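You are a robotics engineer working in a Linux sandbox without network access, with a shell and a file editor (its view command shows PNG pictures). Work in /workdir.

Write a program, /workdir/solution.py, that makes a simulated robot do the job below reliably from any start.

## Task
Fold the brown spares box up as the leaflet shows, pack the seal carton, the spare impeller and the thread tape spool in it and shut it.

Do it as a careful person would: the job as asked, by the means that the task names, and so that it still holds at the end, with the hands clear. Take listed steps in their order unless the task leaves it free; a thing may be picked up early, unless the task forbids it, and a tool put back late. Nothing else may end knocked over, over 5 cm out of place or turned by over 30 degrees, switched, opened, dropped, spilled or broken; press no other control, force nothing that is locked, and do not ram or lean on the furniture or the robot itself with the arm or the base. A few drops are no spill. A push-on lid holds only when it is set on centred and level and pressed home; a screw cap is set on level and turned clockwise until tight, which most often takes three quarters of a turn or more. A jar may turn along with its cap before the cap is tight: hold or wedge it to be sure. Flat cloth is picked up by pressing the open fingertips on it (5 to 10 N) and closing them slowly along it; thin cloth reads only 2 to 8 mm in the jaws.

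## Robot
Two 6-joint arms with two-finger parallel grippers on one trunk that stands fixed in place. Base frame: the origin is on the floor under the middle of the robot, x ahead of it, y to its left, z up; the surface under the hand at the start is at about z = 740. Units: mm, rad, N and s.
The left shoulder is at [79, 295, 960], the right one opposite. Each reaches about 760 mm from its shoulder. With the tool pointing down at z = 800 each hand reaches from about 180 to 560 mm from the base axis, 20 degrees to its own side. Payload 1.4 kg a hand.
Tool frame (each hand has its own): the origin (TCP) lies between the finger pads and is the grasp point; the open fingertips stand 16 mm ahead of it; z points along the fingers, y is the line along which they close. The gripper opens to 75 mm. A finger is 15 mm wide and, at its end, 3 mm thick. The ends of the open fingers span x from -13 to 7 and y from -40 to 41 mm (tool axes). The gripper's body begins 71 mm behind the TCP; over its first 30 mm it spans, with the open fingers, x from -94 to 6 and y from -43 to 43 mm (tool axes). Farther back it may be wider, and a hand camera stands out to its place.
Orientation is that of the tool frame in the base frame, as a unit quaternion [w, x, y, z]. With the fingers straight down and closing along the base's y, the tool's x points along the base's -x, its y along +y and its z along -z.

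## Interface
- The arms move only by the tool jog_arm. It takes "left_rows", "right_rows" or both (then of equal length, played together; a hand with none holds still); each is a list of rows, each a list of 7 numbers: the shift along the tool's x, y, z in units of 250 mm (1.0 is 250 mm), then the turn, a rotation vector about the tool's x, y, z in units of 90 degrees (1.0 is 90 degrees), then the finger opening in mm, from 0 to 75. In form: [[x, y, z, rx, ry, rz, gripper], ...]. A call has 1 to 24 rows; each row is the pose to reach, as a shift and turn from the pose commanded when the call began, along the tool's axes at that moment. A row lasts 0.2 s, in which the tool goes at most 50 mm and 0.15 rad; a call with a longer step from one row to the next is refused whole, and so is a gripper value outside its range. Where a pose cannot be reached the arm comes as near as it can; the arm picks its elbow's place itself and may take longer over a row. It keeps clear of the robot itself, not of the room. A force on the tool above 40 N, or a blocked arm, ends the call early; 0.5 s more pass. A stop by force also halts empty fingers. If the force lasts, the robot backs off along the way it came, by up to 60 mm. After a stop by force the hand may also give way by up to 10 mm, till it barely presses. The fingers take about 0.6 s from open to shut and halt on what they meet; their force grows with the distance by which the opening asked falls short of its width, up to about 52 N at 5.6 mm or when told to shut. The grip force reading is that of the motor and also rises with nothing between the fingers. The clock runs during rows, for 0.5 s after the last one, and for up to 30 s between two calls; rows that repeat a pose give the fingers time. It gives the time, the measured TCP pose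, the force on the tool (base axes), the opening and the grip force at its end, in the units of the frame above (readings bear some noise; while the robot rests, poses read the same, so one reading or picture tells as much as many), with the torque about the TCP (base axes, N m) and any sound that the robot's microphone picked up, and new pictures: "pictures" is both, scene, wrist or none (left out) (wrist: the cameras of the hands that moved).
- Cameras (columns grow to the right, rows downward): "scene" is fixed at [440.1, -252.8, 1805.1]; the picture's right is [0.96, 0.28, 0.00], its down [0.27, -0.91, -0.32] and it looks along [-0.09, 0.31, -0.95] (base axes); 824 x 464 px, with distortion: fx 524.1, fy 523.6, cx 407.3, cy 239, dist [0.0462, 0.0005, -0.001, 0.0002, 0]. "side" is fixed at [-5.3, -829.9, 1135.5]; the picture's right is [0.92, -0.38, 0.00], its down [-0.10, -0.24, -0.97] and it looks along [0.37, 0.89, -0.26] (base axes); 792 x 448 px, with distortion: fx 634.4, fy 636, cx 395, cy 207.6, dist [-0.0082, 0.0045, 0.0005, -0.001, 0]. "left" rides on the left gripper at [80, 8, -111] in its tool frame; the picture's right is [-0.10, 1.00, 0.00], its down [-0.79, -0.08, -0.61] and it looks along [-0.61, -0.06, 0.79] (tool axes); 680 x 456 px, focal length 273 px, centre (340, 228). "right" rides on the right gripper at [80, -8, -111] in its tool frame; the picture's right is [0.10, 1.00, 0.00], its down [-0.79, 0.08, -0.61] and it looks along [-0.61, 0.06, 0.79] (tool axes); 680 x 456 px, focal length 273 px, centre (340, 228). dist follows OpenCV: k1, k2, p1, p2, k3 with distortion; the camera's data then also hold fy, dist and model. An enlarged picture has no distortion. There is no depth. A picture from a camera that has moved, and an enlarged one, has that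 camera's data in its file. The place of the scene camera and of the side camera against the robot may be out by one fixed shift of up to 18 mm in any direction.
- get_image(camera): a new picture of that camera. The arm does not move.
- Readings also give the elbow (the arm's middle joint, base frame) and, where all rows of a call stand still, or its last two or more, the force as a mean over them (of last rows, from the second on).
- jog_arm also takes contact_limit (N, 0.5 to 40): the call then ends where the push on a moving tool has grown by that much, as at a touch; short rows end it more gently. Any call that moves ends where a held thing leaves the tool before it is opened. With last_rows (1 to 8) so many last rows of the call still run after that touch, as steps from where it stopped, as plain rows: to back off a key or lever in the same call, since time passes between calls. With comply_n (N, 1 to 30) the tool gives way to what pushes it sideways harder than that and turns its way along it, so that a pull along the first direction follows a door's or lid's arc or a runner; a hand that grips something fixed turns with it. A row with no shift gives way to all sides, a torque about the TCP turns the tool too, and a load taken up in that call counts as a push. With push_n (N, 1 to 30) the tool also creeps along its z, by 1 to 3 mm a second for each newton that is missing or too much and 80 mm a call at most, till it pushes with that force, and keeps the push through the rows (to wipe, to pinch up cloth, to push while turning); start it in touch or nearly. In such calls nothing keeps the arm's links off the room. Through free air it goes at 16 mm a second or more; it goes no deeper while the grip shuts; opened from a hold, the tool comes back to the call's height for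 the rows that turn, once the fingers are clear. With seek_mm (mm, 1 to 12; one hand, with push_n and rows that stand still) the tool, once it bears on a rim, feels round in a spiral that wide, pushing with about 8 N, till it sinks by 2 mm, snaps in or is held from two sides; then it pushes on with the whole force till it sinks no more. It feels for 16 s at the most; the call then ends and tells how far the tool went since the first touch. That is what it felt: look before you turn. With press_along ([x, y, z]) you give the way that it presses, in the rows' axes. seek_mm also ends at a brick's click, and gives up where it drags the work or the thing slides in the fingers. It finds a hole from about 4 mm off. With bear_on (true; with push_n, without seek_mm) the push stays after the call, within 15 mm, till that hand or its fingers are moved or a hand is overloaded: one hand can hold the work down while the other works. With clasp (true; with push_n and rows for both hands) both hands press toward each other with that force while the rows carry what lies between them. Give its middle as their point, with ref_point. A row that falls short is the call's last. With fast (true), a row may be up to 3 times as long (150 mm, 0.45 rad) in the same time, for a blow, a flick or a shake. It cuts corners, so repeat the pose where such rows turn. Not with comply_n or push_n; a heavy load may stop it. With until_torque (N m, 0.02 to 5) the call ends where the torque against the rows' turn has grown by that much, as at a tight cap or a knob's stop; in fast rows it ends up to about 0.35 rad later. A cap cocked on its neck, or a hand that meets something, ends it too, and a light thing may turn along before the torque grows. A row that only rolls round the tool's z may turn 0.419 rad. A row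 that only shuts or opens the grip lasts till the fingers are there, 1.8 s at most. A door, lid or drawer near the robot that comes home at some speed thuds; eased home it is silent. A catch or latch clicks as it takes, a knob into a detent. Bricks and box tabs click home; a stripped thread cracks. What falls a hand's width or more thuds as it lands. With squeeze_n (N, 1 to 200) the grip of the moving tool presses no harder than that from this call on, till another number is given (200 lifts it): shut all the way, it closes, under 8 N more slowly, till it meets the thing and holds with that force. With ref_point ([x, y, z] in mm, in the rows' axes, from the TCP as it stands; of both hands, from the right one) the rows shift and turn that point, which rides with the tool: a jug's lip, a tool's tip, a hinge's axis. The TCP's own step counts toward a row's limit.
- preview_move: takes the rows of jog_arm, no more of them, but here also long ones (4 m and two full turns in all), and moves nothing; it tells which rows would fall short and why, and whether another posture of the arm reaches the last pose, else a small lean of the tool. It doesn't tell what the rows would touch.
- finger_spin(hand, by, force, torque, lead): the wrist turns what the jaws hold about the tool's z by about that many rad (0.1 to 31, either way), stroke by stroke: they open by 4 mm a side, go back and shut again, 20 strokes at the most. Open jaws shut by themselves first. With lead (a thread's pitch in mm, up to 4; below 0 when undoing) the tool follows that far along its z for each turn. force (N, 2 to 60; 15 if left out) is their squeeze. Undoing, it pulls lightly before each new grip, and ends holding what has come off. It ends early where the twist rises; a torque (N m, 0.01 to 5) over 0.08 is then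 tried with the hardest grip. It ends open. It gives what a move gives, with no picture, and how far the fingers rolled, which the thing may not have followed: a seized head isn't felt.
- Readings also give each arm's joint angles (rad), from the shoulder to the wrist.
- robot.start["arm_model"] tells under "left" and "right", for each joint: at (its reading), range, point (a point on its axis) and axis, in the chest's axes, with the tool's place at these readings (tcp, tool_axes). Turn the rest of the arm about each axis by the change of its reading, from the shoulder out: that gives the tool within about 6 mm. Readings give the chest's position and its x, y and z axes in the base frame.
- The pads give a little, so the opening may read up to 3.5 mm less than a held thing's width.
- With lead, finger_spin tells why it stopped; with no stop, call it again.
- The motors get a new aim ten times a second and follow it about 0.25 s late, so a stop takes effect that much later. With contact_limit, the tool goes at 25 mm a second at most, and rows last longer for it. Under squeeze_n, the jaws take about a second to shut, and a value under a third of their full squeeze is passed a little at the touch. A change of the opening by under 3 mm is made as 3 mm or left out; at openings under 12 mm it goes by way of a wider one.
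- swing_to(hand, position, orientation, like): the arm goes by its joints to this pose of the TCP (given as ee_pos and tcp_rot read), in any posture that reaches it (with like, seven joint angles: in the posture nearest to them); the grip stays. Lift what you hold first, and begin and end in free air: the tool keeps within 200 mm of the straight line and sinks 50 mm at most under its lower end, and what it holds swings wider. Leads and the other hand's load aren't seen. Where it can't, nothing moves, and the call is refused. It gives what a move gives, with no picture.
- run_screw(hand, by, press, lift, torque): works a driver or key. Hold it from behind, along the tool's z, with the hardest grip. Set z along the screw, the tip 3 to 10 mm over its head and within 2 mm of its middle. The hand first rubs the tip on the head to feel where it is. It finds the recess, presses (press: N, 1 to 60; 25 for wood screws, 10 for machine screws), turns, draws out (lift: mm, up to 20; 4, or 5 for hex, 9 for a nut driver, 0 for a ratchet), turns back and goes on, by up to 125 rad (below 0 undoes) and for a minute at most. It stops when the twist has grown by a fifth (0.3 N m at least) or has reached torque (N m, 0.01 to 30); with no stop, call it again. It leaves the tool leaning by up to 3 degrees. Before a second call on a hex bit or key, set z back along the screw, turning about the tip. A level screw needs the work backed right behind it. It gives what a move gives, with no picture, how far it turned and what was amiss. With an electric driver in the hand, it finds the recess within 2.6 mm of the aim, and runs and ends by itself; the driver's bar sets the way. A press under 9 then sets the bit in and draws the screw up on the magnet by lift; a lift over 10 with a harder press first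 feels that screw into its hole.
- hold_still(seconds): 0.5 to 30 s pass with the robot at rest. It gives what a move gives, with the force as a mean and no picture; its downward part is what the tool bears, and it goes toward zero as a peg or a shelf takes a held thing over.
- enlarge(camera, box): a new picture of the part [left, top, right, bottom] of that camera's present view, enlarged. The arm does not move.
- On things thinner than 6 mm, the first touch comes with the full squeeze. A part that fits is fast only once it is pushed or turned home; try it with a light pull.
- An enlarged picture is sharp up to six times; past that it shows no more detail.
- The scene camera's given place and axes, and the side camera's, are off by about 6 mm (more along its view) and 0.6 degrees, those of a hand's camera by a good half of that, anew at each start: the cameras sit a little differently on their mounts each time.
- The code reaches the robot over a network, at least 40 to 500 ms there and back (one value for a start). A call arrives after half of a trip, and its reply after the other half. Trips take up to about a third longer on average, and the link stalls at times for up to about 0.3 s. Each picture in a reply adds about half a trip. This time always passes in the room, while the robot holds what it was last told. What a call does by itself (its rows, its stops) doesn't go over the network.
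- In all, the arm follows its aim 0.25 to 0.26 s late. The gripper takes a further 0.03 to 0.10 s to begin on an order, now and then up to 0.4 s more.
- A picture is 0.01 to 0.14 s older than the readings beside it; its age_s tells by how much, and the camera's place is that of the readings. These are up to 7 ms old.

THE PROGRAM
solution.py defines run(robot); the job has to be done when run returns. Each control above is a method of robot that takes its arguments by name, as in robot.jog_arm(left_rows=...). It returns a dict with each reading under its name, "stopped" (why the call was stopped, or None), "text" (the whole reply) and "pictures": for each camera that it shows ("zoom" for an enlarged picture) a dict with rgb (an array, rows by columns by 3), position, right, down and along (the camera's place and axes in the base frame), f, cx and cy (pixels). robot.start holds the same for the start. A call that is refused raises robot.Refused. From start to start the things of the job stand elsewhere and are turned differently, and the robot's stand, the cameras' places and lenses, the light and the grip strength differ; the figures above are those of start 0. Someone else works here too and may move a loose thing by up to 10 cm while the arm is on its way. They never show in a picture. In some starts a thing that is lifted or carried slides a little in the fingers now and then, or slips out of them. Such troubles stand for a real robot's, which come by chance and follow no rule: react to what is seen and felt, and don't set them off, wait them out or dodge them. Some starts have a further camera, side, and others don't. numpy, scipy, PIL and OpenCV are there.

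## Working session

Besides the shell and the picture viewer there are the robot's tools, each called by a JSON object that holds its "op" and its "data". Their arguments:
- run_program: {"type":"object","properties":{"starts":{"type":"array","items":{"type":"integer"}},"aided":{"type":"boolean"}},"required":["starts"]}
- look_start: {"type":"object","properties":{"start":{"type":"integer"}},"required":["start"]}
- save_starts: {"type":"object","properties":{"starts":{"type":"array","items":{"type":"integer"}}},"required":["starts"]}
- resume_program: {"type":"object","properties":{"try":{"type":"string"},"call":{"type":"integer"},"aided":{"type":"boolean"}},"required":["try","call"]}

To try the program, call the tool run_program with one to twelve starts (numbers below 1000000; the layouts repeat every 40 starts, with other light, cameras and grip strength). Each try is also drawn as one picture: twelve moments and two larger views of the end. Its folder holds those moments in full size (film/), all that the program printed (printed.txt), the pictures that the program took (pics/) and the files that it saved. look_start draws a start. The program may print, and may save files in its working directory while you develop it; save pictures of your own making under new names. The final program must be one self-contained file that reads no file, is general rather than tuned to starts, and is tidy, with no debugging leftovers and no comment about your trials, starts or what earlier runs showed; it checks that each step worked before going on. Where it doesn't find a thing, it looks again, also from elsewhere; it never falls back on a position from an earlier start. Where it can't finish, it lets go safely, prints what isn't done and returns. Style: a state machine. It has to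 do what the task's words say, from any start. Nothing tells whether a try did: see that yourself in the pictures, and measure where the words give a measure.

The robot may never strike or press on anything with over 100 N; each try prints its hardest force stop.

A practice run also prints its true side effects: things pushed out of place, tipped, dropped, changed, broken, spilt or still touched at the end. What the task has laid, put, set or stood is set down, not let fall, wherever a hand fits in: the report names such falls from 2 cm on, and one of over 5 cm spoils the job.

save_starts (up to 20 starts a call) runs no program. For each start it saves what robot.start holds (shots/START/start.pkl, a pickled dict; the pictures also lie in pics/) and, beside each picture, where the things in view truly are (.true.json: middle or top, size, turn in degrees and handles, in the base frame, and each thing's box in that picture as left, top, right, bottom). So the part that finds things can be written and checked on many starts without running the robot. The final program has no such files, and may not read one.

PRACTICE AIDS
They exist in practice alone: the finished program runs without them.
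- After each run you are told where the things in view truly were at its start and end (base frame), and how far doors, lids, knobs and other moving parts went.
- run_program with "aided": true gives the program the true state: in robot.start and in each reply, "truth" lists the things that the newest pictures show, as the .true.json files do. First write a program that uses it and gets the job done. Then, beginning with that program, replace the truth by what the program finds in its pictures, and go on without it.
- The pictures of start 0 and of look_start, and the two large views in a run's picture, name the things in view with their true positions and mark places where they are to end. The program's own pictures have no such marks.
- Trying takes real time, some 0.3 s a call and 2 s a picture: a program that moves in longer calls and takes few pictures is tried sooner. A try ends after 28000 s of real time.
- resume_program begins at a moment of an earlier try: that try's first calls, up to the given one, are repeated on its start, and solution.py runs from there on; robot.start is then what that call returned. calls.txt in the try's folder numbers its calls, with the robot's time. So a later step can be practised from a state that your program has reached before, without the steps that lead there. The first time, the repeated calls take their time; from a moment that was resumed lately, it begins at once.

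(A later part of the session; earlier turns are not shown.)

```bash
cd /workdir && sed -n 520,1000p job.py
```

```text
            to = np.ravel_multi_index((cells + step).T, shape, mode=('clip', 'clip', 'wrap'))
            keep = usable & usable[to] & (to != index)
            length = np.linalg.norm(self.change(self.grid[keep], self.grid[to[keep]]) * self.LEVER, axis=1)
            links.append((index[keep], to[keep], length * np.interp(room[to[keep]], [10, 35], [3, 1])))
        source, target, cost = map(np.concatenate, zip(*links))
        cost, before = dijkstra(csr_matrix((cost, (source, target)), (len(room) + 1,) * 2), indices=len(room), return_predecessors=True)
        return np.where(room > 16, cost[:-1], np.inf), before

    def station(self, ways, holding, wanted, farthest=np.inf):
        """A route to the nearest place at which one of the ways can be taken, or None."""
        cost, before = self.routes()
        order = np.argsort(cost)[:(cost < farthest).sum()]
        failed = np.full((1, 3), 1e4)
        for cells in np.array_split(order, len(order) // 1000 + 1):
            good = np.zeros(len(cells), bool)
            for hand in HANDS:
                works = self.reaches(hand, ways, self.grid[cells], wanted)
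                left = np.flatnonzero(works.any(0))
                held = not holding or np.array([way.holds for way in ways]) @ self.reaches(other(hand), holding, self.grid[cells[left]], wanted)
                good[left] |= (works[:, left] & held).any(0)
            for cell in cells[good]:
                if len(failed) > 60 or np.linalg.norm(self.change(self.grid[cell], failed) * self.LEVER, axis=1).min() < 38:
                    continue
                if self.at(self.grid[cell], ways, holding, wanted):
                    route = [cell]
                    while before[route[0]] < len(self.grid):
                        route.insert(0, before[route[0]])
                    return list(self.grid[route])
                failed = np.vstack([failed, self.grid[cell]])
        return None

    def surest(self, ways, holding):
        """The ways up to the lowest grade for which a place is near enough."""
        for grade in sorted({way.grade for way in ways})[:-1]:
            surer = [way for way in ways if way.grade <= grade]
            if self.station(surer, holding, .16, 420):
                return surer
        return ways

    def path(self, goal):
        """Places on the straight way from where the box is to the goal."""
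        start = self.belief.x[Belief.BOX]
        change = self.change(start, goal)
        return start + np.linspace(0, 1, int(np.linalg.norm(change * self.LEVER) / 14) + 2)[:, None] * change

    def carrier(self, route):
        """The farthest place of a route to which one hand can slide the box, with that hand and its hold; or None."""
        angles, changes = self.belief.angles(), self.change(self.belief.x[Belief.BOX], np.array(route)) * self.LEVER
        by_side = handles(self.standing_sides(), angles)
        if np.linalg.norm(changes[-1]) < 3:
            holding = []
        elif not by_side or len(self.barred) > 3 and angles['F'] < 80 and abs(changes[0, 2]) < 3:
            holding, route = self.clear_of_box(holds(25)), route[:1] if by_side else route
        else:
            holding = self.clear_of_box(by_side)
        for goal in route[::-1]:
            path = self.path(goal)
            room = self.free(path)
            if goal is not route[0] and room.min() < min(room[0] - 5, 12):
                continue
            tried = [(hand, way, *self.joints(hand, way, path)) for hand in HANDS for way in holding]
            tried = [(way.penalty + 15 * self.failures(hand, way) - min(100 * slack.min(), 30), hand, way, q) for hand, way, q, slack in tried
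                     if slack.min() > .08 and self.room(way.outline, path).min() > 13]
            for _, hand, way, q in sorted(tried, key=lambda entry: entry[0])[:12]:
                trees = self.things, cKDTree(self.resting[other(hand)])
                if min(self.rig.clearance(hand, k, way.GAP, trees, False) for k in q[::3, 1]) > 12:
                    self.chosen = [(hand, way)]
                    return goal, hand, way
        self.barred.append(route[0])
        return None


# ---------------------------------------------------------------- the steps

class Carrier:
    """Picks the parts up from the bench and sets them down on it."""

    ABOVE = 58

    def __init__(self, rig, scout, planner):
        self.rig, self.scout, self.planner = rig, scout, planner
        self.failed = []        # hands with the poses at which they did not get or set down a part

    def note(self, *args, **options):
        pass

    def trees(self, hand, part):
        """All that a hand has to keep clear of while it handles a part."""
        R, t = self.rig.belief.box()
        things = [points for name, points in self.rig.obstacles.items() if name != part.name]
        return cKDTree(np.vstack([panel_points(self.rig.belief.angles()) @ R.T + t, *things])), cKDTree(self.planner.resting[other(hand)])

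    def worth(self, hand, poses, gap, trees):
        """How easily a hand gets to these poses; 0 if it does not."""
        q, slack = self.rig.arms[hand].chain.inverse(*map(np.array, zip(*poses)), self.rig.belief.offsets(hand))
        room = slack.min() > .03 and min(self.rig.clearance(hand, k, gap, trees, False) for k in q)
        (tip, R), *_ = poses
        failures = sum(hand == h and np.linalg.norm(tip - t) < 25 and np.trace(R.T @ turned) > 2.8 for h, t, turned in self.failed)
        return (min(100 * slack.min(), 25) + 1.5 * min(room, 20)) * (room > 6) * max(1 - failures / 2, 0)

    def takes(self, hand, part, place, leans, trees, crosswise=False):
        """The ways in which a hand can take a part at a place, the best first."""
        takes = [Take(direction, lean) for lean in leans for direction in range(0, 360, 15 if part.is_round else 90 if crosswise else 180)]
        worth = [self.worth(hand, [take.pose(place), take.pose(place, self.ABOVE)], 75, trees) for take in takes]
        order = np.argsort([.3 * abs(take.lean) - w for take, w in zip(takes, worth)])
        return [takes[i] for i in order if worth[i]]

    def confirm(self, hand, part):
        """Looks from the hand whether the part still lies where it was."""
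        before = part.place
        if part not in self.scout.spot_parts(self.rig.glance(hand)):
            self.scout.put_down(part, None)
            raise Trouble(f'the {part.name} is not where it was')
        if np.linalg.norm((part.place - before) * [1, 1, 50]) > 25:
            raise Trouble(f'the {part.name} has been moved')

    def straddle(self, hand, part, take):
        """Sets the open fingertips on the bench, on both sides of a part's middle."""
        rig, (tip, R) = self.rig, take.pose(part.place)
        rig.move(hand, dict(tip=tip + 35 * Z, R=R), dict(tip=tip + 5 * Z, step=8))
        rig.settle(hand, 2)
        rig.touch_down(hand)
        for _ in range(2):
            here = rig.tip(hand)[0]
            place = self.scout.sight(part, rig.glance(hand), tip[2] - here[2])
            off = np.zeros(3) if place is None else (tip - here + place - part.place) * [1, 1, 0]
            self.note('  straddle', here - tip, place is not None, off @ R)
            if abs(off @ np.cross(R[:, 1], Z)) < 4 or np.linalg.norm(off) > 25:
                break
            rig.shift(hand, 10 * Z, off)
            rig.touch_down(hand)

    def pick(self, hand, part, take):
        rig, arm = self.rig, self.rig.arms[hand]
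        rig.park(other(hand))
        self.failed.append((hand, *take.pose(part.place)))      # until it has worked
        rig.travel(hand, *take.pose(part.place, self.ABOVE), 75)
        self.confirm(hand, part)
        self.straddle(hand, part, take)
        rig.move(hand, dict(grip=0, rows=7), squeeze_n=rig.PART_SQUEEZE)
        place, (tip, R) = part.place, take.pose(part.place)
        self.note(' picked', part.name, place[:2], take.direction, take.lean, hand=hand, truth=True)
        self.scout.put_down(part, None)
        if not -9 < arm.gap - np.ptp(part.corners @ heading(take.direction + 90)) < 4:
            raise Trouble(f'the {part.name} is not between the fingers')
        arm.load = (part.points(place) - tip) @ R + TIP * Z
        rig.move(hand, dict(tip=tip + 34 * Z, step=10))
        self.still_holds(hand, part)
        self.failed.pop()

    def still_holds(self, hand, part):
        if self.rig.arms[hand].gap < 25:
            raise Trouble(f'the {part.name} has slipped out of the fingers')

    def release(self, hand, gap, up):
        arm = self.rig.arms[hand]
        arm.grip, arm.load = arm.gap, None
        self.rig.move(hand, dict(grip=gap), dict(rows=3), squeeze_n=200)
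        self.rig.move(hand, dict(tip=self.rig.tip(hand)[0] + up * Z, step=10))

    def set_down(self, hand, part, take, place):
        self.failed.append((hand, *take.pose(place)))
        self.rig.travel(hand, *take.pose(place, 34), 0)
        self.still_holds(hand, part)
        self.rig.move(hand, dict(tip=take.pose(place, 6)[0], step=8))
        self.rig.touch_down(hand)
        self.release(hand, 75, self.ABOVE)
        self.scout.put_down(part, place)
        self.confirm(hand, part)
        self.failed.pop()

    def move_aside(self, part):
        """Lays a part far to the right, where it is out of the way and handy to pack; False if no hand can take it."""
        for each in self.scout.parts:
            self.scout.locate(each)
        (x0, y0), (x1, y1) = self.scout.bench
        spots = np.mgrid[y0 + 100:y1 - 100:25, max(x0 + 70, 290):x1 - 55:25].reshape(2, -1).T[:, ::-1]
        for hand in HANDS[::-1]:
            trees, foot = self.trees(hand, part), self.rig.arms[hand].chain.foot
            takes = self.takes(hand, part, part.place, (-25, -12, 0, 15, 25, 35, 44), trees, True)
            for spot in spots[trees[0].query(np.insert(spots, 2, BENCH, axis=1))[0] > 75] if takes else ():
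                for take, swerve in product(takes[:4], (0, 45, -45, 90, -90)):
                    place = np.array([*spot, np.arctan2(*(foot[:2] - spot)[::-1]) + rad(swerve - take.direction)])
                    if all(self.worth(hand, [t.pose(place), t.pose(place, self.ABOVE)], 75, trees) > 42
                           for t in (take, Take(take.direction * part.is_round, 15))):
                        self.note('aside', hand, part.name, place[:2])
                        self.pick(hand, part, take)
                        self.set_down(hand, part, take, place)
                        return True
        return False

    def pull(self, part):
        """Hooks the shut fingertips into a part that lies too far off and draws it nearer."""
        rig, hand = self.rig, self.scout.nearer_hand(part.points(part.place).mean(0))
        trees, home = self.trees(hand, part), unit([*rig.arms[hand].chain.foot[:2] - part.place[:2], 0])

        def tips(R):
            tip = np.array([*part.place[:2], BENCH + part.height - 4]) - (part.catch(-home) + 9) * home + 2 * R[:, 0] * [1, 1, 0]
            return tip + 40 * Z + 25 * home, tip, tip + 90 * home, tip + 100 * home + 50 * Z

        turns = [upright(home, lean) @ turn(Z, rad(roll)) for lean in (36, 42, 48, 54, 60) for roll in (-90, 90, -65, 65)]
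        worth = [min(self.worth(hand, [(tip, R) for tip in tips(R)], 0, trees), 45) for R in turns]
        if not max(worth):
            raise Trouble(f'the {part.name} is out of reach')
        R = turns[np.argmax(worth)]
        rig.park(other(hand))
        rig.travel(hand, tips(R)[0], R, 75)
        self.confirm(hand, part)
        _, hooked, nearer, off = tips(R)
        rig.move(hand, dict(tip=hooked + 16 * Z, grip=0, rows=5))
        rig.settle(hand, 2)
        rig.move(hand, dict(tip=hooked, step=3), dict(force=-2 * Z, rows=2), dict(tip=nearer, force=home - 2 * Z, step=4),
                 dict(force=0 * Z, rows=2), dict(tip=nearer + 20 * Z, step=4), dict(tip=off, step=10), dict(grip=75, rows=3))
        self.note(' pulled', part.name, np.argmax(worth), hand=hand, truth=True)
        self.scout.put_down(part, None)
        self.scout.spot_parts(rig.glance(hand))

    def make_handy(self, part):
        """Brings a part to where a hand can take it in a way that also fits into the box."""
        if self.move_aside(part):
            return
        if self.failed:
            self.failed = []
        else:
            self.pull(part)

    def clear_away(self):
        """Moves aside that part which lies most in the way; False if there is none left."""
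        loose = [part for part in self.scout.parts if part.place is not None and part.spot is None and not part.moved_aside]
        for part in sorted(loose, key=lambda part: np.linalg.norm(part.place[:2] - (400, 50))):
            part.moved_aside = True
            if self.move_aside(part):
                return True
        return False


class Folder:
    """The steps that are done on the box."""

    def __init__(self, rig, scout):
        self.rig, self.belief, self.scout, self.planner = rig, rig.belief, scout, Planner(rig, scout)
        self.carrier = Carrier(rig, scout, self.planner)
        self.outcomes = ()
        self.tight = []     # sides that may be in a wing's way

    def note(self, *args, **options):
        pass

    def leg(self, pose, **options):
        R, t = self.belief.box()
        return dict(tip=R @ pose[0] + t, R=R @ pose[1], **options)

    def local(self, point):
        R, t = self.belief.box()
        return (point - t) @ R

    def miss(self, hand, pose):
        """How far the fingertips are from a pose, in the box frame."""
        return self.local(self.rig.tip(hand)[0]) - pose[0]

    def insist(self, hand, pose, direction):
        """Pushes harder along a direction of the box frame while a crease holds the fingertips back; gives by how much."""
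        force, extra = self.rig.arms[hand].force, 0
        for _ in range(4):
            short = -self.miss(hand, pose) @ direction
            if short < 1.5 or extra > 3.5:
                break
            extra = min(extra + .3 + .2 * short, 4)
            self.rig.move(hand, dict(force=force + extra * self.belief.box()[0] @ direction, rows=2), dict())
        return extra

    def approach(self, hand, pose, grip):
        """Goes to a pose by the box and looks at it from there."""
        self.rig.travel(hand, **self.leg(pose), grip=grip)
        before = self.belief.x[Belief.BOX].copy()
        self.check(hand)
        if np.linalg.norm(self.planner.change(before, self.belief.x[Belief.BOX]) * Planner.LEVER) > 22:
            raise Trouble('the box has been moved')

    def check(self, hand, guesses=({},)):
        found = self.belief.explain([self.rig.glance(hand)], guesses)
        if not found:
            raise Trouble('the box does not look as expected')
        return found

    def has_card(self, hand):
        return 1 < self.rig.arms[hand].gap < 5

    def prepare(self, ways, holding=()):
        """Chooses how to do a step, having first slid the box to where it can be done."""
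        planner, self.outcomes = self.planner, ()
        planner.chosen, planner.barred = [], []
        wanted, all_ways, holding = len(holding), planner.clear_of_box(ways), planner.clear_of_box(holding)
        if not all_ways or wanted and not holding:
            raise Trouble('the box leaves the hand no room')
        planner.pair(all_ways, holding)
        for count in range(18):
            self.scout.spot_parts(self.rig.overview())
            planner.map_room()
            ways = planner.surest(all_ways, holding) if count % 6 == 0 else ways
            here, margins = self.belief.x[Belief.BOX], (.07, .14, .22) if count else (.12,)
            choice = next(filter(None, (planner.at(here, ways, holding, margin) for margin in margins)), None)
            if choice:
                self.note('plan', choice[0], choice[1].label, choice[2] and choice[2].label)
                self.rig.park(other(choice[0]))
                self.outcomes = choice[1].outcomes
                planner.chosen = [(hand, way) for hand, way in zip((choice[0], other(choice[0])), choice[1:]) if way]
                return choice
            route = planner.station(ways, holding, .22) or planner.station(ways, holding, .14)
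            if not route and self.carrier.clear_away():
                continue
            route = route or planner.station(ways, holding, .09)
            if route and (slide := planner.carrier(route)):
                self.slide(*slide)
                planner.barred = []
            elif not route and planner.failed:
                planner.failed = []
            elif not route:
                break
        raise Trouble('there is no place at which the hands reach the box')

    def slide(self, goal, hand, way):
        """Slides the box over the bench: by a standing side, or under two fingertips while it is flat."""
        rig, by_side = self.rig, isinstance(way, Grasp)
        self.note('slide', hand, way.label, goal[:2], deg(goal[2]))
        self.rig.park(other(hand))
        if by_side:
            self.approach(hand, way.pose(40), way.GAP)
            way.angles[way.name] = 87 if way.angles['F'] > 80 else min(self.belief.angles()[way.name] + way.rise, 87)
            rig.move(hand, self.leg(way.pose(), step=10), dict(grip=0, rows=5))
            if not self.has_card(hand):
                raise Trouble('the side is not between the fingers')
        else:
            self.hold(hand, way, 5)
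        rows, path = [], self.planner.path(goal)
        force = 0 * Z if by_side else 2 * unit([*(path[-1] - path[0])[:2], 0]) - 5 * Z
        for place in path[1:]:
            self.belief.x[Belief.BOX] = place
            rows += rig.line(hand, **self.leg(way.pose()), force=force)
        rig.play(hand, rows)
        if by_side:
            rig.move(hand, dict(rows=2), dict(grip=way.GAP - 6, rows=4), self.leg(way.pose(45)), dict(grip=75, rows=2))
            self.belief.box_nudged(way.rise / 2, way.rise / 8)
        else:
            rig.move(hand, dict(rows=2), dict(force=-2 * Z, rows=4))
            self.let_go(hand, way)
        self.measure(hand)

    def ease_out(self, name):
        hand, way, _ = self.prepare(handles([name], self.belief.angles()))
        self.slide(self.belief.x[Belief.BOX].copy(), hand, way)

    def hold(self, hand, way, press=12):
        self.approach(hand, way.pose(30), way.GAP)
        self.rig.move(hand, self.leg(way.pose(6)), self.leg(way.pose(-2), step=3))
        self.rig.move(hand, self.leg(way.pose(), force=-press * Z))
        self.belief.box_nudged(4, 1)

    def let_go(self, hand, way):
        self.rig.move(hand, dict(force=0 * Z), self.leg(way.pose(30)))
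        self.belief.box_nudged(3, 1)

    def measure(self, hand, spread=8, otherwise=(), **expected):
        """Looks how far the creases stand after a step that may also have nudged the box."""
        self.belief.expect(spread, **expected)
        self.belief.box_nudged()
        found = self.check(hand, [{}, *otherwise])
        self.note(' seen', {n: f'{self.belief.angles()[n]:.0f}+-{self.belief.spread(n):.1f}' for n in expected}, f'fit {found:.2f}', truth=True)

    def pinch(self, hand, way):
        """Lifts the edge of a flat panel so that it stays off the bench."""
        rig, arm, width, tilt = self.rig, self.rig.arms[hand], way.width, -4
        gap = width + 7
        middle = width + 4.5 - gap / 2

        def tilting_moment():
            moment = arm.moment - np.cross(TIP * arm.pose[1][:, 2] / 1000, arm.felt)
            return -moment @ self.belief.box()[0] @ way.axis

        def rolled(tilt):
            pose = way.pose(middle - gap / 2, 3, tilt, -gap / 2)
            return self.leg(pose, force=-7 / max(np.hypot(*pose[1][:2, 2]), .44) * Z, point=-way.outer * gap / 2 * Y)

        self.approach(hand, way.pose(middle, 30, tilt), 75)
        rig.move(hand, self.leg(way.pose(middle, 8, tilt), grip=gap, rows=3), self.leg(way.pose(middle, -1.5, tilt), step=3))
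        rig.move(hand, self.leg(way.pose(middle, 1, tilt), force=-16 * Z))
        for count in range(16):     # until both fingertips bear
            outer_bears = tilting_moment() <= -.004 * gap
            if count and not outer_bears:
                break
            tilt += .5 if outer_bears else -2
            rig.move(hand, self.leg(way.pose(middle, 1, tilt), rows=2))
        moments = [tilting_moment()]  # dev
        tilt -= .5 * (tilting_moment() > .1)
        rig.move(hand, self.leg(way.pose(middle, 1, tilt), rows=2))
        moments += [tilting_moment()]  # dev
        rig.move(hand, dict(grip=width - 10, rows=8), squeeze_n=9 * arm.eased)      # less than makes the inner finger slide
        moments += [tilting_moment()]  # dev
        gap, middle = arm.gap, (self.local(rig.tip(hand)[0]) - way.origin) @ way.out - 2
        gaps, level = [gap], tilt  # dev
        for goal, step in ((6, 1.2), (20, 3), (32, 3), (Pinch.TILT, 4)):
            if arm.gap < width - 8:
                break
            rig.move(hand, *map(rolled, between(tilt, goal, step)))
            tilt = goal
            gaps.append(arm.gap)  # dev
        else:
            rig.dwell(6)
        self.note('pinched', way.label[1:3], way.name, level, count, round(arm.eased, 2), *moments, gaps, truth=True)
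        if tilt > 20:
            rig.move(hand, *map(rolled, between(tilt, 20, 5)))
        arm.grip = arm.gap
        rig.move(hand, dict(grip=75, force=0 * Z, rows=3), self.leg(way.pose(middle - gap / 2, 25, min(tilt, 15), -37)),
                 self.leg(way.pose(5, 45, 5, -37)), squeeze_n=200)
        likely = (18, 0) if tilt > 20 else (0, 18)
        self.measure(hand, 6, [{way.name: likely[1]}], **{way.name: likely[0]})

    def scoop(self, hand, way):
        """Gets the outer finger under a lifted edge and shuts the jaws; gives how far from the crease the tips are."""
        rig, tilt, angle = self.rig, way.SCOOP, self.belief.angles()[way.name]
        edge_x, edge_w = way.width * cos(angle), way.width * sin(angle)
        depth = min((edge_w - 5) / cos(tilt), 20)
        x, w, radius = edge_x + depth * sin(tilt), edge_w - depth * cos(tilt), way.width - depth

        def outer_tip(x, w, **options):
            return self.leg(way.pose(x, w, tilt, 16), **options)

        self.approach(hand, way.pose(x + 22, edge_w + 20, tilt, 16), 32)
        rig.move(hand, outer_tip(x + 10, w + 4, step=8), outer_tip(x + 6, w, step=4))
        rig.settle(hand, 1.5)
        rig.move(hand, outer_tip(x - 1, w, step=3))
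        rig.settle(hand)
        rig.move(hand, dict(grip=4, rows=4), dict(), squeeze_n=10)
        rig.move(hand, self.leg(way.polar(radius - 1, 90 + tilt), step=4), dict(grip=0), dict(rows=2), squeeze_n=200)
        return radius

    def swing(self, hand, way):
        """Takes a lifted panel by its faces and bends it so far that it stays nearly upright."""
        rig, radius = self.rig, self.scoop(hand, way)
        top = way.top if way.width - radius > 10 else 75       # a shallow hold only serves to raise the edge further
        angle, held = 90 + way.SCOOP, self.has_card(hand)
        if held:
            rig.move(hand, *[self.leg(way.polar(radius, a), force=-np.interp(a, [100, 130], [3, 6]) * Z)
                             for a in between(angle, top, 4)])
            rig.dwell(12 if top > 120 else 5)
            self.note(' held', way.width - radius, hand=hand, truth=True)
            angle = max(springs_back_to(top), angle)
            rig.move(hand, *[self.leg(way.polar(radius, a), force=0 * Z) for a in between(top, angle, 4)])
        rig.move(hand, dict(grip=24, rows=4), self.leg(way.polar(way.width + 15, angle)), self.leg(way.viewing(), grip=75))
        if held and way.name in 'LR' and top == way.FULL:      # the ears have rubbed on the walls beside them
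            self.belief.expect(4, **{way.name + ear: -11 for ear in 'FB'})
        self.measure(hand, 6, [{way.name: a} for a in (0, 20, 40, 62)], **{way.name: springs_back_to(top) if held else 20})
        return held and top == way.top

    def lift_edge(self, hand, way):
        for _ in range(6):
            if way.width * sin(self.belief.angles()[way.name]) > 12.5:
                return
            self.pinch(hand, way)
        raise Trouble(f'the edge of panel {way.name} does not come up')

    def stand(self, names):
        """Stands up whichever of these panels is handiest; the first side may only be raised enough to turn the box by."""
        angles, tops = self.belief.angles(), [Swing.FULL] + [Swing.PART] * (not self.planner.standing_sides())
        hand, way, _ = self.prepare([(Swing if angles[name] > 17 else Stand)(name, side, lean, top) for name in names
                                     for side in (1, -1) for lean in (-12, 0, 12, 25, 35)
                                     for top in ([Swing.FLAP] if name == 'flap' else tops)])
        for _ in range(3):
            self.lift_edge(hand, way)
            if self.swing(hand, way):
                return

    def lift_inner_wall(self):
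        hand, way, _ = self.prepare([Pinch('I', side, lean) for side in (1, -1) for lean in (-12, 0, 12, 25, 35)])
        self.lift_edge(hand, way)

    def turn_an_ear(self, names):
        angles = self.belief.angles()
        spots = [150, 205] + ([-85, -150] if angles['I'] < 5 else [100])
        hand, way, hold = self.prepare([EarTurn(name, angles, flip, lean) for name in names for flip in (1, -1)
                                        for lean in (-12, 0, 12)], holds(*spots))
```

```bash
cd /workdir && sed -n 1000,1416p job.py
```

```text
                                        for lean in (-12, 0, 12)], holds(*spots))
        self.rig.park(hand)
        self.hold(other(hand), hold)
        self.turn_ear(hand, way)
        self.let_go(other(hand), hold)

    def turn_ear(self, hand, way):
        rig, side = self.rig, way.name[0]
        self.approach(hand, way.first(40), 62)
        way.angles = self.belief.angles()
        start, rest = way.start(), springs_back_to(way.TOP)
        rig.move(hand, self.leg(way.first(), step=10), dict(grip=0, rows=7))
        rig.move(hand, self.leg(way.at(start), rows=2), *[self.leg(way.at(a)) for a in between(start, way.TOP, 5)])
        self.rig.dwell(12)
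        self.note(' turned', hand=hand, truth=True)
        blocked = np.linalg.norm(self.miss(hand, way.at(way.TOP))) > 6
        rig.move(hand, *[self.leg(way.at(a)) for a in between(way.TOP, rest, 5)])
        rig.move(hand, dict(grip=24, rows=4), self.leg(way.at(rest, 40)), dict(grip=75, rows=2))
        self.measure(hand, 3, **{way.name: rest - 15 * blocked, side: way.SIDE})
        if blocked:
            self.planner.note_failure()

    def raise_wall(self, hand, way):
        rig, radius, inward = self.rig, self.scoop(hand, way.inner), self.belief.box()[0] @ Y
        if not self.has_card(hand):
            raise Trouble('the inner wall is not between the fingers')
        rig.move(hand, *[self.leg(way.by_inner_wall(*k[:2], radius), force=k[2] * inward - k[3] * Z) for k in filled_in(way.RISE, 5)])
        self.note(' rise', hand=hand, truth=True)
        extra = self.insist(hand, way.by_inner_wall(*way.RISE[-1, :2], radius), Y)
        rig.dwell(7)
        self.note(' risen', extra, hand=hand, truth=True)
        rig.move(hand, dict(force=0 * Z, rows=3), *[self.leg(way.by_inner_wall(wall, 20, radius)) for wall in between(85, way.RAISED, 6)])
        rig.move(hand, dict(grip=30, rows=4), self.leg(way.by_inner_wall(way.RAISED, 20, 72), step=12),
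                 self.leg(way.deep(way.RAISED, way.FLAT, 80), grip=75, rows=3))
        self.belief.expect(1.5, T=2)
        self.measure(hand, 5, F=way.RAISED, I=26)

    def break_top(self, hand, way):
        """With the jaws nearly in line with the wall, their depth does not hang on how the creases stand."""
        rig, wall, Rb = self.rig, np.clip(self.belief.angles()['F'], 45, 58), self.belief.box()[0]
        self.approach(hand, way.deep(wall, way.FLAT, 80), 75)
        pose, deeper = way.deep(wall, way.FLAT), 0
        for count in range(4):      # the closing jaws may ride up on the bent inner wall
            rig.move(hand, dict(grip=30 if count else 75, rows=3), self.leg(way.deep(wall, way.FLAT, -deeper), step=10))
            rig.settle(hand)
            rig.move(hand, dict(grip=4, rows=8), dict(rows=2), dict(grip=0), dict(rows=2))
            short = -self.miss(hand, pose) @ pose[1][:, 2]
            self.note(' deep', deeper, short, self.miss(hand, pose), hand=hand, truth=True)
            if -1 < short < 1.5:
                break
            deeper = np.clip(deeper + .6 * (short - .3), -3, 4)

        def legs(*path):
            return [self.leg(way.deep(w, t), force=outward * Rb @ (sin(w) * way.out - cos(w) * Z) - down * Z)
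                    for w, t, outward, down in filled_in(path, 10)]

        broken, steep = (way.LOW, way.TOP, 6, 0), (*way.AGAIN, -3, 3)
        rig.move(hand, *legs((wall, way.FLAT, 2, 0), ((wall + way.LOW) / 2, 55, 6, 0), broken))
        if np.linalg.norm(self.miss(hand, way.deep(way.LOW, way.TOP))) > 25:
            raise Trouble('the top of the front wall does not bend')
        rig.dwell(10)
        self.note(' top', hand=hand, truth=True)
        rig.move(hand, *legs(broken, (60, 60, -3, 1.5), steep))     # a push on a wall that leans far out would tip the box
        extra = self.insist(hand, way.deep(*way.AGAIN), Y)
        rig.dwell(9)
        self.note(' again', extra, hand=hand, truth=True)
        rig.move(hand, *legs(steep, (way.RAISED, 55, 0, 0)), dict(grip=36, rows=4), self.leg(way.deep(way.RAISED, 60, 80)),
                 dict(grip=75, rows=2))
        self.measure(hand, 5, F=way.RAISED, T=52, I=15)

    def tuck(self, hand, way):
        """Rolls the inner wall over and squeezes it against the front wall until its tabs click into their slots."""
        rig, self.rig.clicks = self.rig, 0
        self.approach(hand, way.behind(self.belief.angles()['F'], 10, 60), 75)
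        wall, inward = self.belief.angles()['F'], self.belief.box()[0] @ Y
        rig.move(hand, self.leg(way.behind(wall, 10), step=10))
        rig.settle(hand, 2)
        rig.move(hand, self.leg(way.behind(wall), step=4), *[
            self.leg(way.behind(a), force=min(1 + (a - wall) / 10, way.TUCK[0, 3]) * inward) for a in between(wall, 90, 5)])
        stiff = 1 + self.insist(hand, way.behind(90), Y) / way.TUCK[0, 3]
        self.note(' up', stiff, self.miss(hand, way.behind(90)), hand=hand, truth=True)
        for stage in zip(way.TUCK, way.TUCK[1:]):
            rig.move(hand, *[self.leg(way.astride(*k[:3]), grip=k[2], force=stiff * (k[3] * inward - k[4] * Z)) for k in filled_in(stage, 6)])
        self.note(' roll', self.miss(hand, way.astride(*way.TUCK[-1, :3])), hand=hand, truth=True)
        self.clamp(hand, way)

    def clamp(self, hand, way):
        """Squeezes the inner wall over its slots. The jaws then take a light hold; pressed down, they slip and drag the tabs in."""
        rig = self.rig
        rig.move(hand, self.leg(way.astride(9, 0, 12), grip=12, force=0 * Z, rows=10), dict(rows=2))
        self.note(' clamp', hand=hand, truth=True)
        for squeeze in (12, 18):
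            if rig.clicks:
                break
            rig.move(hand, dict(grip=15, rows=3), self.leg(way.astride(16, 0, 12), rows=3), squeeze_n=200)
            rig.move(hand, dict(grip=0, rows=7), squeeze_n=squeeze)
            for push in (16, 22, 26, 29, 32):
                if not rig.clicks:
                    rig.move(hand, dict(force=-push * Z), dict(rows=4))
            self.note(' drag', squeeze, rig.arms[hand].force[2], hand=hand, truth=True)
            rig.move(hand, dict(force=0 * Z))
        rig.move(hand, self.leg(way.pose(-3.5, 12, 0), grip=40 if rig.clicks else 75, rows=5), self.leg(way.pose(-3.5, 80, 0), step=10),
                 dict(grip=75, rows=2), squeeze_n=200)
        self.measure(hand, 1 if rig.clicks else 8, way.outcomes[-5:], **way.LOCKED)

    def roll(self):
        hand, way, hold = self.prepare([Roll(side, lean) for side in (1, -1) for lean in (0, 10)], holds(100, 150))
        self.rig.park(hand)
        self.hold(other(hand), hold)
        if self.belief.angles()['T'] < 35 and self.belief.angles()['F'] < 12:
            self.raise_wall(hand, way)
        if self.belief.angles()['T'] < 35 and self.belief.angles()['F'] > 12:
            self.break_top(hand, way)
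        if self.belief.angles()['T'] > 35 and self.belief.angles()['F'] < 75:
            self.tuck(hand, way)
        if self.belief.angles()['F'] > 75 and not self.rig.clicks:
            self.approach(hand, way.pose(-3.5, 80, 0), 75)
            self.rig.move(hand, self.leg(way.pose(-3.5, 9, 0), grip=36, step=10))
            self.clamp(hand, way)
        self.let_go(other(hand), hold)

    def grasp_wall(self, hand, way):
        self.approach(hand, way.pose(45), way.GAP)
        self.rig.move(hand, self.leg(way.pose(), step=10), dict(grip=0, rows=5))
        if not 6 < self.rig.arms[hand].gap < 14:
            raise Trouble('the front wall is not between the fingers')
        self.rig.move(hand, self.leg(way.pose(), force=-5 * Z))
        self.belief.box_nudged(4, 2)

    def release_wall(self, hand, way):
        self.rig.move(hand, dict(force=0 * Z), dict(grip=26, rows=4), self.leg(way.pose(32), step=12))

    def lift_lid(self):
        rig, angles = self.rig, self.belief.angles()
        hand, way, hold = self.prepare([Lift(name, angles, flip, lean) for name in ('LW', 'RW') for flip in (1, -1)
                                        for lean in (-35, -20, 0, 20, 35)], wall_grasps())
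        self.rig.park(hand)
        self.grasp_wall(other(hand), hold)
        self.approach(hand, way.pose(40), way.GAP)
        way.angles, rest = self.belief.angles(), springs_back_to(way.TOP)
        rig.move(hand, self.leg(way.pose(), step=10), dict(grip=0, rows=5))
        if not self.has_card(hand):
            raise Trouble('the wing is not between the fingers')
        rig.move(hand, *[self.leg(way.pose(B=a, lid=0)) for a in between(way.angles['B'], way.TOP, 4)])
        self.rig.dwell(10)
        self.note(' lifted', hand=hand, truth=True)
        rig.move(hand, *[self.leg(way.pose(B=a, lid=0)) for a in between(way.TOP, rest, 4)])
        rig.move(hand, dict(grip=24, rows=4), self.leg(way.pose(40, B=rest)), dict(grip=75, rows=2))
        self.release_wall(other(hand), hold)
        self.measure(hand, B=rest, lid=0)

    def push_lid(self, hand, way, path):
        """Gives how far the fingertips end from where they should, in the box frame."""
        Rb = self.belief.box()[0]
        for a, b in zip(path, path[1:]):
            steps = np.linspace(a, b, int(np.abs(np.subtract(b, a) / [5, 5, 5, 7]).max()) + 2)[1:]
            self.rig.move(hand, *[self.leg(way.at(*k), grip=k[3], force=Rb @ way.push(*k), point=way.rear * k[3] / 2 * Y) for k in steps])
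            self.note(' lid', b, self.miss(hand, way.at(*b)), hand=hand, truth=True)
        return self.miss(hand, way.at(*path[-1]))

    def push_lid_upright(self):
        """One hand holds the front wall while the other pushes the back wall and the lid up against the ears."""
        rig, angles = self.rig, self.belief.angles()
        hand, way, hold = self.prepare([Shut(angles, side, lean, u) for side in (1, -1) for u in (-25, 0, 25) for lean in (-12, 0, 12, 25)], wall_grasps())
        rig.park(hand)
        self.grasp_wall(other(hand), hold)
        self.approach(hand, way.at(*way.start, 70), 75)
        angles = self.belief.angles()
        start = np.array([angles['B'], angles['lid'], -35, 75])
        rig.move(hand, self.leg(way.at(*start - [3, 0, 0, 0]), step=10))
        if self.push_lid(hand, way, [start, *way.RAISE])[1] > 6:
            raise Trouble('something keeps the lid from coming upright')
        rig.dwell(5)
        return hand, way, hold

    def raise_back_wall(self):
        hand, way, hold = self.push_lid_upright()
        rest = (44, 0, -35, 75)
        self.push_lid(hand, way, [*way.RAISE[::-1], rest])
        self.rig.move(hand, self.leg(way.at(*rest, 70), force=0 * Z, step=10))
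        self.release_wall(other(hand), hold)
        self.measure(hand, B=48, lid=0)

    def lower(self, hand, way):
        """Lowers a part into the box in stages, and takes it out again if the hand comes to rest on a wall."""
        self.rig.move(hand, self.leg(way.pose(way.ABOVE - 6)))
        for up in (45, 28, 5):
            self.rig.move(hand, self.leg(way.pose(up), step=6), dict())
            if self.miss(hand, way.pose(up))[2] > (9 if up > 5 else 20):
                self.rig.move(hand, self.leg(way.pose(way.ABOVE), step=8))
                raise Trouble('something keeps the hand from coming down into the box')
            if up > 5:
                self.rig.settle(hand, 1.5)
            self.note('  lower', up, self.miss(hand, way.pose(up)))

    def pack(self, part):
        rig, scout, carrier = self.rig, self.scout, self.carrier

        def takes(hand, lean):
            return carrier.takes(hand, part, part.place, [lean], carrier.trees(hand, part))

        others = [packed.points(packed.spot)[:, :2] for packed in scout.parts if packed.spot is not None]
        hands = {lean: [hand for hand in HANDS if takes(hand, lean)] for lean in (0, 15, 24)}
        ways = [Put(part, direction, lean, hands[lean], others) for lean in hands if hands[lean]
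                for direction in range(0, 360, 15 if part.is_round else 180)]
        ways = [way for way in ways if way.fits]
        if not ways:
            return carrier.make_handy(part)
        hand, way, _ = self.prepare(ways)
        place, take = part.place, next(iter(takes(hand, way.take.lean)), None)
        if take is None:
            return None
        carrier.pick(hand, part, take)
        try:
            self.approach(hand, way.pose(way.ABOVE), 0)
            carrier.still_holds(hand, part)
            self.lower(hand, way)
        except Trouble:
            carrier.still_holds(hand, part)
            carrier.set_down(hand, part, take, place)
            raise
        rig.move(hand, self.leg(way.pose(4, way.final), step=3))
        rig.settle(hand, 2)
        rig.move(hand, self.leg(way.pose(-1, way.final), step=3))
        self.note(' put', part.name, way.final, hand=hand, truth=True)
        carrier.release(hand, way.gap, way.ABOVE)
        self.belief.box_nudged(2, 1)
        rig.move(hand, dict(grip=75, rows=2))
        R, t = self.belief.box()
        scout.put_down(part, (R @ way.final + t) * [1, 1, 0] + self.belief.x[Belief.BOX][2] * Z, way.final)
        if part not in scout.spot_parts(rig.glance(hand)):
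            scout.put_down(part, None)
        self.note(' packed', part.name, part.spot, truth=True)

    def shut(self):
        rig = self.rig
        hand, way, hold = self.push_lid_upright()
        path = way.CLOSE.copy()
        too_high = self.push_lid(hand, way, path[:4])[2]        # then the jaws lie nearer to the crease and have to shut further
        path[4:7, 3] = np.clip(path[3, 3] - 1.3 * too_high - 2 * self.planner.failures(hand, way), 22, path[3, 3])
        ahead = self.push_lid(hand, way, path[3:5])[1]
        self.release_wall(other(hand), hold)
        rig.park(other(hand))
        if self.push_lid(hand, way, path[4:6])[1] > ahead + 7:
            self.tight = ['L', 'R']
            self.push_lid(hand, way, path[5:1:-1])
            raise Trouble('a wing does not go in')
        if self.push_lid(hand, way, path[5:7])[2] > 6:
            self.push_lid(hand, way, path[6:3:-1])
            raise Trouble('the flap does not go in')
        self.push_lid(hand, way, path[6:9])
        self.press_lid(hand, way)

    def press_lid(self, hand, way):
        """Holds the lid down for a while, so that its creases take a set."""
        rig, down = self.rig, way.CLOSE[-1]
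        self.push_lid(hand, way, way.CLOSE[-2:])
        rig.move(hand, self.leg(way.at(*down), force=-8 * Z))
        rig.dwell(15)
        self.note(' pressed', hand=hand, truth=True)
        rig.move(hand, dict(force=0 * Z, rows=3), self.leg(way.at(*down, 12), step=2), self.leg(way.at(*down, 70), grip=75, step=6))
        self.measure(hand, 3, way.outcomes[-3:-1], **way.SHUT)

    def shut_fully(self):
        hand, way, _ = self.prepare([PressShut(self.belief.angles(), side, lean, 0) for side in (1, -1) for lean in (-12, 0, 12, 25)])
        self.approach(hand, way.at(*way.CLOSE[-2], 50), 75)
        self.press_lid(hand, way)


# ---------------------------------------------------------------- the state machine

class State(Enum):
    SURVEY = 'finding the blank and the parts'
    SIDES = 'standing the sides up'
    BACK_EARS = 'turning the back ears in'
    FRONT_EARS = 'turning the front ears in'
    FRONT_WALL = 'rolling the front wall over the ears'
    WINGS = 'folding the wings and the flap'
    BACK_WALL = 'raising the back wall'
    PACK = 'packing the parts'
    SHUT = 'shutting the lid'
    RECOVER = 'letting go and looking anew'
    DONE = 'done'


class Job:
    """Each state checks whether its step is done and passes on, or else has a go at it and stays."""

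    GOES = 20       # in any one state

    def __init__(self, robot):
        self.rig = Rig(robot)
        self.belief, self.scout = self.rig.belief, Scout(self.rig)
        self.folder = Folder(self.rig, self.scout)
        self.state = self.interrupted = State.SURVEY
        self.goes = Counter()

    @property
    def troubles(self):
        """What a step may raise; a picture that makes no sense may also upset the reckoning."""
        return Trouble, self.rig.robot.Refused, ArithmeticError, LookupError, ValueError, cv2.error

    def run(self):
        while self.state is not State.DONE:
            self.goes[self.state] += 1
            if self.goes[self.state] > self.GOES * (2 if self.state is State.RECOVER else 1):
                return self.give_up()
            try:
                self.state = getattr(self, self.state.name.lower())()
            except self.troubles as trouble:
                print(f'While {self.state.value}: {trouble}.')
                if self.state is not State.RECOVER:
                    self.interrupted = self.state
                    self.folder.planner.note_failure()
                self.state = State.RECOVER
        print('The box is folded, packed and shut.')

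    def short_of(self, **angles):
        return [name for name, angle in angles.items() if self.belief.angles()[name] < angle]

    def survey(self):
        self.scout.survey()
        return State.SIDES

    def sides(self):
        names = self.short_of(L=83, R=83)
        if not names:
            return State.BACK_EARS
        self.folder.stand(names)
        return State.SIDES

    def back_ears(self):
        names = self.short_of(LB=76, RB=76)
        if not names:
            return State.FRONT_EARS
        self.folder.turn_an_ear(names)
        return State.BACK_EARS

    def front_ears(self):
        names = self.short_of(LF=76, RF=76)
        if not names:
            return State.FRONT_WALL
        if len(names) == 2 and self.short_of(I=13):     # later the ears would be in the hand's way
            self.folder.lift_inner_wall()
        else:
            self.folder.turn_an_ear(names)
        return State.FRONT_EARS

    def front_wall(self):
        if self.rig.clicks and not self.short_of(F=82):
            self.belief.expect(.5, **Roll.LOCKED, L=89.7, R=89.7, LF=89.6, RF=89.6)
            return State.WINGS
        self.folder.roll()
        return State.FRONT_WALL

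    def wings(self):
        names = self.short_of(LW=82, RW=82, flap=62)
        if not names:
            return State.BACK_WALL
        self.folder.stand(names)
        return State.WINGS

    def back_wall(self):
        if self.short_of(B=14):
            self.folder.lift_lid()
        elif self.short_of(B=36):
            self.folder.raise_back_wall()
        else:
            return State.PACK
        return State.BACK_WALL

    def pack(self):
        for part in self.scout.parts:
            self.scout.locate(part)
            if part.spot is None:
                self.folder.pack(part)
                return State.PACK
        self.scout.count_packed()
        return State.PACK if any(part.spot is None for part in self.scout.parts) else State.SHUT

    def shut(self):
        if self.folder.tight:
            self.folder.ease_out(self.folder.tight.pop())
            return State.SHUT
        if self.short_of(B=78, lid=74):
            self.folder.shut()
            return State.SHUT
        if self.short_of(B=83, lid=88):
            self.folder.shut_fully()
            return State.SHUT
        for hand in HANDS:
            self.rig.park(hand)
        return State.DONE

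    def let_go(self):
        last = self.rig.last_moved
        for hand in (last, other(last)):
            self.rig.back_off(hand)
        for hand in (last, other(last)):
            self.rig.park(hand)

    def recover(self):
        self.let_go()
        if self.interrupted is not State.SURVEY:
            self.scout.look_round(self.folder.outcomes)
        return self.interrupted

    def give_up(self):
        with suppress(*self.troubles):
            self.let_go()
        steps = list(State)[:-2]
        first = steps.index(self.interrupted if self.state is State.RECOVER else self.state)
        print('Not done:', '; '.join(state.value for state in steps[first:]))


def run(robot):
    Job(robot).run()
```

```bash
cd /workdir && grep -v "^$" runs/101_start120/log.txt | cut -c1-230 | head -90
```

```text
== SURVEY call 0 t=0 box (0,0,0)
  (look002 right 0.88)
== SIDES call 14 t=35 box (345,244,150)
slide left ('hold', 25, 0, 0) [320. 280.] 149.64
 seen {} fit 1.00 {} [332, 264] 151.0
plan left ('L', -1, -12, 0, 104) None
pinched (-1, -12) L -2.5 3 1.0 0.03 0.21 0.42 [57.3, 57.0, 45.1] {'L': 4.9} [331, 263] 151.0
 seen {'L': '-1+-5.6'} fit 1.00 {} [330, 265] 151.0
pinched (-1, -12) L -2.5 3 0.92 -0.07 -0.22 0.34 [56.6, 56.3, 53.8, 44.2] {'L': 8.6} [332, 264] 151.0
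 seen {'L': '17+-5.1'} fit 1.00 {} [331, 265] 151.0
 seen {'L': '13+-3.6'} fit 1.00 {} [319, 270] 152.0
 seen {'L': '15+-3.3'} fit 1.00 {} [310, 273] 153.0
 seen {'L': '16+-3.3'} fit 0.96 {} [293, 279] 155.0
== SIDES call 107 t=207 box (293,284,155)
plan left ('L', -1, 0, 0, 104) None
 seen {'L': '15+-3.4'} fit 1.00 {} [281, 283] 156.0
 seen {'L': '16+-3.1'} fit 0.99 {} [270, 287] 157.0
  (look021 left 0.81)
 seen {'L': '14+-3.2'} fit 0.81 {} [254, 291] 159.0
== SIDES call 143 t=269 box (253,293,159)
aside right spare impeller [ 290. -312.]
  settle [-1.  -1.3  1.1] -> [-1.  -1.3  1.1] 0 calls; trim [0. 0. 0. 0. 0. 0.]
  straddle [-0.2 -0.7 -1.4] True [-0.6 -0.9  0. ]
 picked spare impeller [377.  -68.1] 225 0 true [371.0, -77.0, 751.0] yaw -164.0 tilt 0 inbox [-241.8  303.3   11. ] {} [254, 291] 159.0 [-242.1  291.    -3. ] F[1.4 0.6 5.1] g50.9/17.5
aside right thread tape spool [ 390. -312.]
  settle [ 1.4 -0.2  1.8] -> [ 1.5 -0.2  1. ] 5 calls; trim [ 0.  -7.  -0.1  0.5  0.   0. ]
  straddle [ 4.   1.1 -4.6] False [0. 0. 0.]
 picked thread tape spool [516.3 -83.6] 90 0 true [515.0, -104.0, 749.0] yaw 96.0 tilt 0 inbox [-386.   277.2    9. ] {} [254, 291] 159.0 [-384.8  254.8   -4.7] F[0.8 1.3 3.5] g52.8/19.7
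aside right seal carton [ 515. -312.]
  straddle [-0.1 -1.2 -4.6] True [-2.5  2.   0. ]
 picked seal carton [ 478.8 -208.7] 180 0 true [472.0, -226.0, 752.0] yaw -86.0 tilt 0 inbox [-389.3  406.5   12. ] {} [254, 291] 159.0 [-389.8  387.3   -4.7] F[0.6 0.3 3.7] g54.4/19.1
While standing the sides up: there is no place at which the hands reach the box.
== RECOVER call 219 t=394 box (253,293,159)
== SIDES call 229 t=420 box (249,295,160)
While standing the sides up: there is no place at which the hands reach the box.
== RECOVER call 230 t=420 box (249,295,160)
  # 236 left hand out of reach, approached as far as the arm can: row 14 (row 14: the arm would meet the robot's body; short by 12.0 mm and 0.017 rad)
== SIDES call 244 t=455 box (248,296,160)
While standing the sides up: there is no place at which the hands reach the box.
== RECOVER call 245 t=455 box (248,296,160)
  # 251 left hand out of reach, approached as far as the arm can: row 14 (row 14: the arm would meet the robot's body; short by 13.0 mm and 0.017 rad)
== SIDES call 259 t=490 box (248,296,160)
While standing the sides up: there is no place at which the hands reach the box.
== RECOVER call 260 t=490 box (248,296,160)
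  # 266 left hand out of reach, approached as far as the arm can: row 14 (row 14: the arm would meet the robot's body; short by 13.0 mm and 0.017 rad)
== SIDES call 274 t=525 box (247,295,160)
While standing the sides up: there is no place at which the hands reach the box.
== RECOVER call 275 t=525 box (247,295,160)
  # 281 left hand out of reach, approached as far as the arm can: row 14 (row 14: the arm would meet the robot's body; short by 13.0 mm and 0.017 rad)
== SIDES call 289 t=560 box (247,296,160)
While standing the sides up: there is no place at which the hands reach the box.
== RECOVER call 290 t=560 box (247,296,160)
  # 296 left hand out of reach, approached as far as the arm can: row 14 (row 14: the arm would meet the robot's body; short by 13.0 mm and 0.017 rad)
== SIDES call 304 t=595 box (246,296,160)
While standing the sides up: there is no place at which the hands reach the box.
== RECOVER call 305 t=595 box (246,296,160)
  # 311 left hand out of reach, approached as far as the arm can: row 14 (row 14: the arm would meet the robot's body; short by 14.0 mm and 0.017 rad)
== SIDES call 319 t=630 box (247,296,160)
While standing the sides up: there is no place at which the hands reach the box.
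== RECOVER call 320 t=630 box (247,296,160)
  # 326 left hand out of reach, approached as far as the arm can: row 14 (row 14: the arm would meet the robot's body; short by 13.0 mm and 0.017 rad)
Not done: standing the sides up; turning the back ears in; turning the front ears in; rolling the front wall over the ears; folding the wings and the flap; raising the back wall; packing the parts; shutting the lid
```

```bash
cd /workdir && cat pst.py; cat jd.py; cat stub.py
```

```text
import glob,re,collections,sys
S=collections.defaultdict(lambda:[0,0])
for fn in sorted(sum((glob.glob(f'runs/{r}_*/log.txt') for r in sys.argv[1:]),[])):
    seq=''
    for l in open(fn):
        if l.startswith('plan'): hand=l.split()[1]
        m=re.match(r"pinched \((-?\d), (-?\d+)\) (\w+) (\S+) (\d+) (\S+) (\S+) (\S+) (\S+) \[(.*?)\] (\{.*?\})",l)
        if m:
            g=m.groups(); ok=len(g[9].split(','))==5; name=g[2]
            for k in(('name',name),('lean',int(g[1])),('nl',name[-1] if name[-1]=='W' else 'S' if name in 'LR' else name,int(g[1])),('count',min(int(g[4]),6))): S[k][0]+=ok; S[k][1]+=1
            seq+=(f' {name}{g[1]}:' if not seq or last!=(name,g[1]) else '')+'.+'[ok]; last=name,g[1]
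    print(fn[5:-8],seq)
print('; '.join(f'{k[1:]} {a}/{b}' for k,(a,b) in sorted(S.items(),key=str)))
import sys; sys.path.insert(0,'/workdir')
from dev import *
import job,time
from job import *
def hook(J,d):
    def note(*a,hand=None,truth=False):
        if a==('SAVE',):
            if DUMP[0]: d.save(); print('SAVE',J.rig.robot.n)
            return
        t=' '.join(str(round(x,2) if isinstance(x,float) else x) for x in a)
        d.say(t,hand) if truth and d.aided else print(t)
    Folder.note=Carrier.note=staticmethod(note)
def start(robot,name=None,aided=True,dump=True):
    """name: pickle file of a saved Job"""
    DUMP[0]=dump and type(robot).__name__!='Fake'
    if name is None: J=Job(Count(robot)); extra=None
    else:
        J,n,extra=pickle.load(open(name if '/' in name else glob.glob(f'/workdir/runs/{name[:3]}_start{name.split("_")[1]}/s{name.split("_")[2]}.pkl')[0],'rb')); J.rig.robot=Count(robot,n)
        if type(robot).__name__=='Fake':
            for h,a in J.rig.arms.items(): robot.cmd[h]=a.command; robot.q[h]=a.q; robot.g[h]=a.gap
    for k in('chosen','failed','barred'): J.folder.planner.__dict__.setdefault(k,[])
    d=Dev(J.rig,aided and 'truth' in robot.start); hook(J,d)
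    if extra: d.ang={**extra[0],**d.ang}; d.th={**extra[1],**d.th}; d.said=extra[2]
    def save():
        r=J.rig; rob=r.robot; r.robot=None; r.reply={k:v for k,v in r.reply.items() if k!='pictures'}; p=J.folder.planner; keep=p.field,p.things; p.field=p.things=p.grid=None
        pickle.dump((J,rob.n,(d.ang,d.th,d.said)),open(f's{rob.n}.pkl','wb')); r.robot=rob; p.field,p.things=keep
    for st in State:
        def wrap(fn,st=st):
            def g(self):
                b=self.belief.x[Belief.BOX]; print(f'== {st.name} call {self.rig.robot.n} t={self.rig.reply["time"]:.0f} box ({b[0]:.0f},{b[1]:.0f},{deg(b[2]):.0f})')
                if DUMP[0]: self.goes[st]-=1; save(); self.goes[st]+=1
                if STOP[0] and STOP[0](self): raise Halt
                try: return fn(self)
                except (ArithmeticError,LookupError,ValueError,cv2.error):
                    import traceback; print('CRASH',traceback.format_exc()); raise
            g.orig=fn; return g
        k=st.name.lower()
        if hasattr(Job,k): fn=getattr(Job,k); setattr(Job,k,wrap(getattr(fn,'orig',fn)))
    d.save=save
    return J,d
STOP=[None]
class Halt(Exception): pass
def go(J):
    if type(J.rig.robot.robot).__name__=='Fake':
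        try: J.run()
        except Halt: print('halted')
        return
    import contextlib,traceback
    with open('log.txt','w',buffering=1) as f,contextlib.redirect_stdout(f):
        try: J.run()
        except Halt: print('halted')
        except Exception: print('CRASH',traceback.format_exc())
    L=open('log.txt').read().split('\n')
    print('\n'.join(l[:110] for l in L if l.startswith(('While','Not done','The box is','CRASH')))[-700:])
import sys; sys.path.insert(0,'/workdir')
from jd import *
def run(robot):
    J,d=start(robot); J.GOES=10
    go(J)
```

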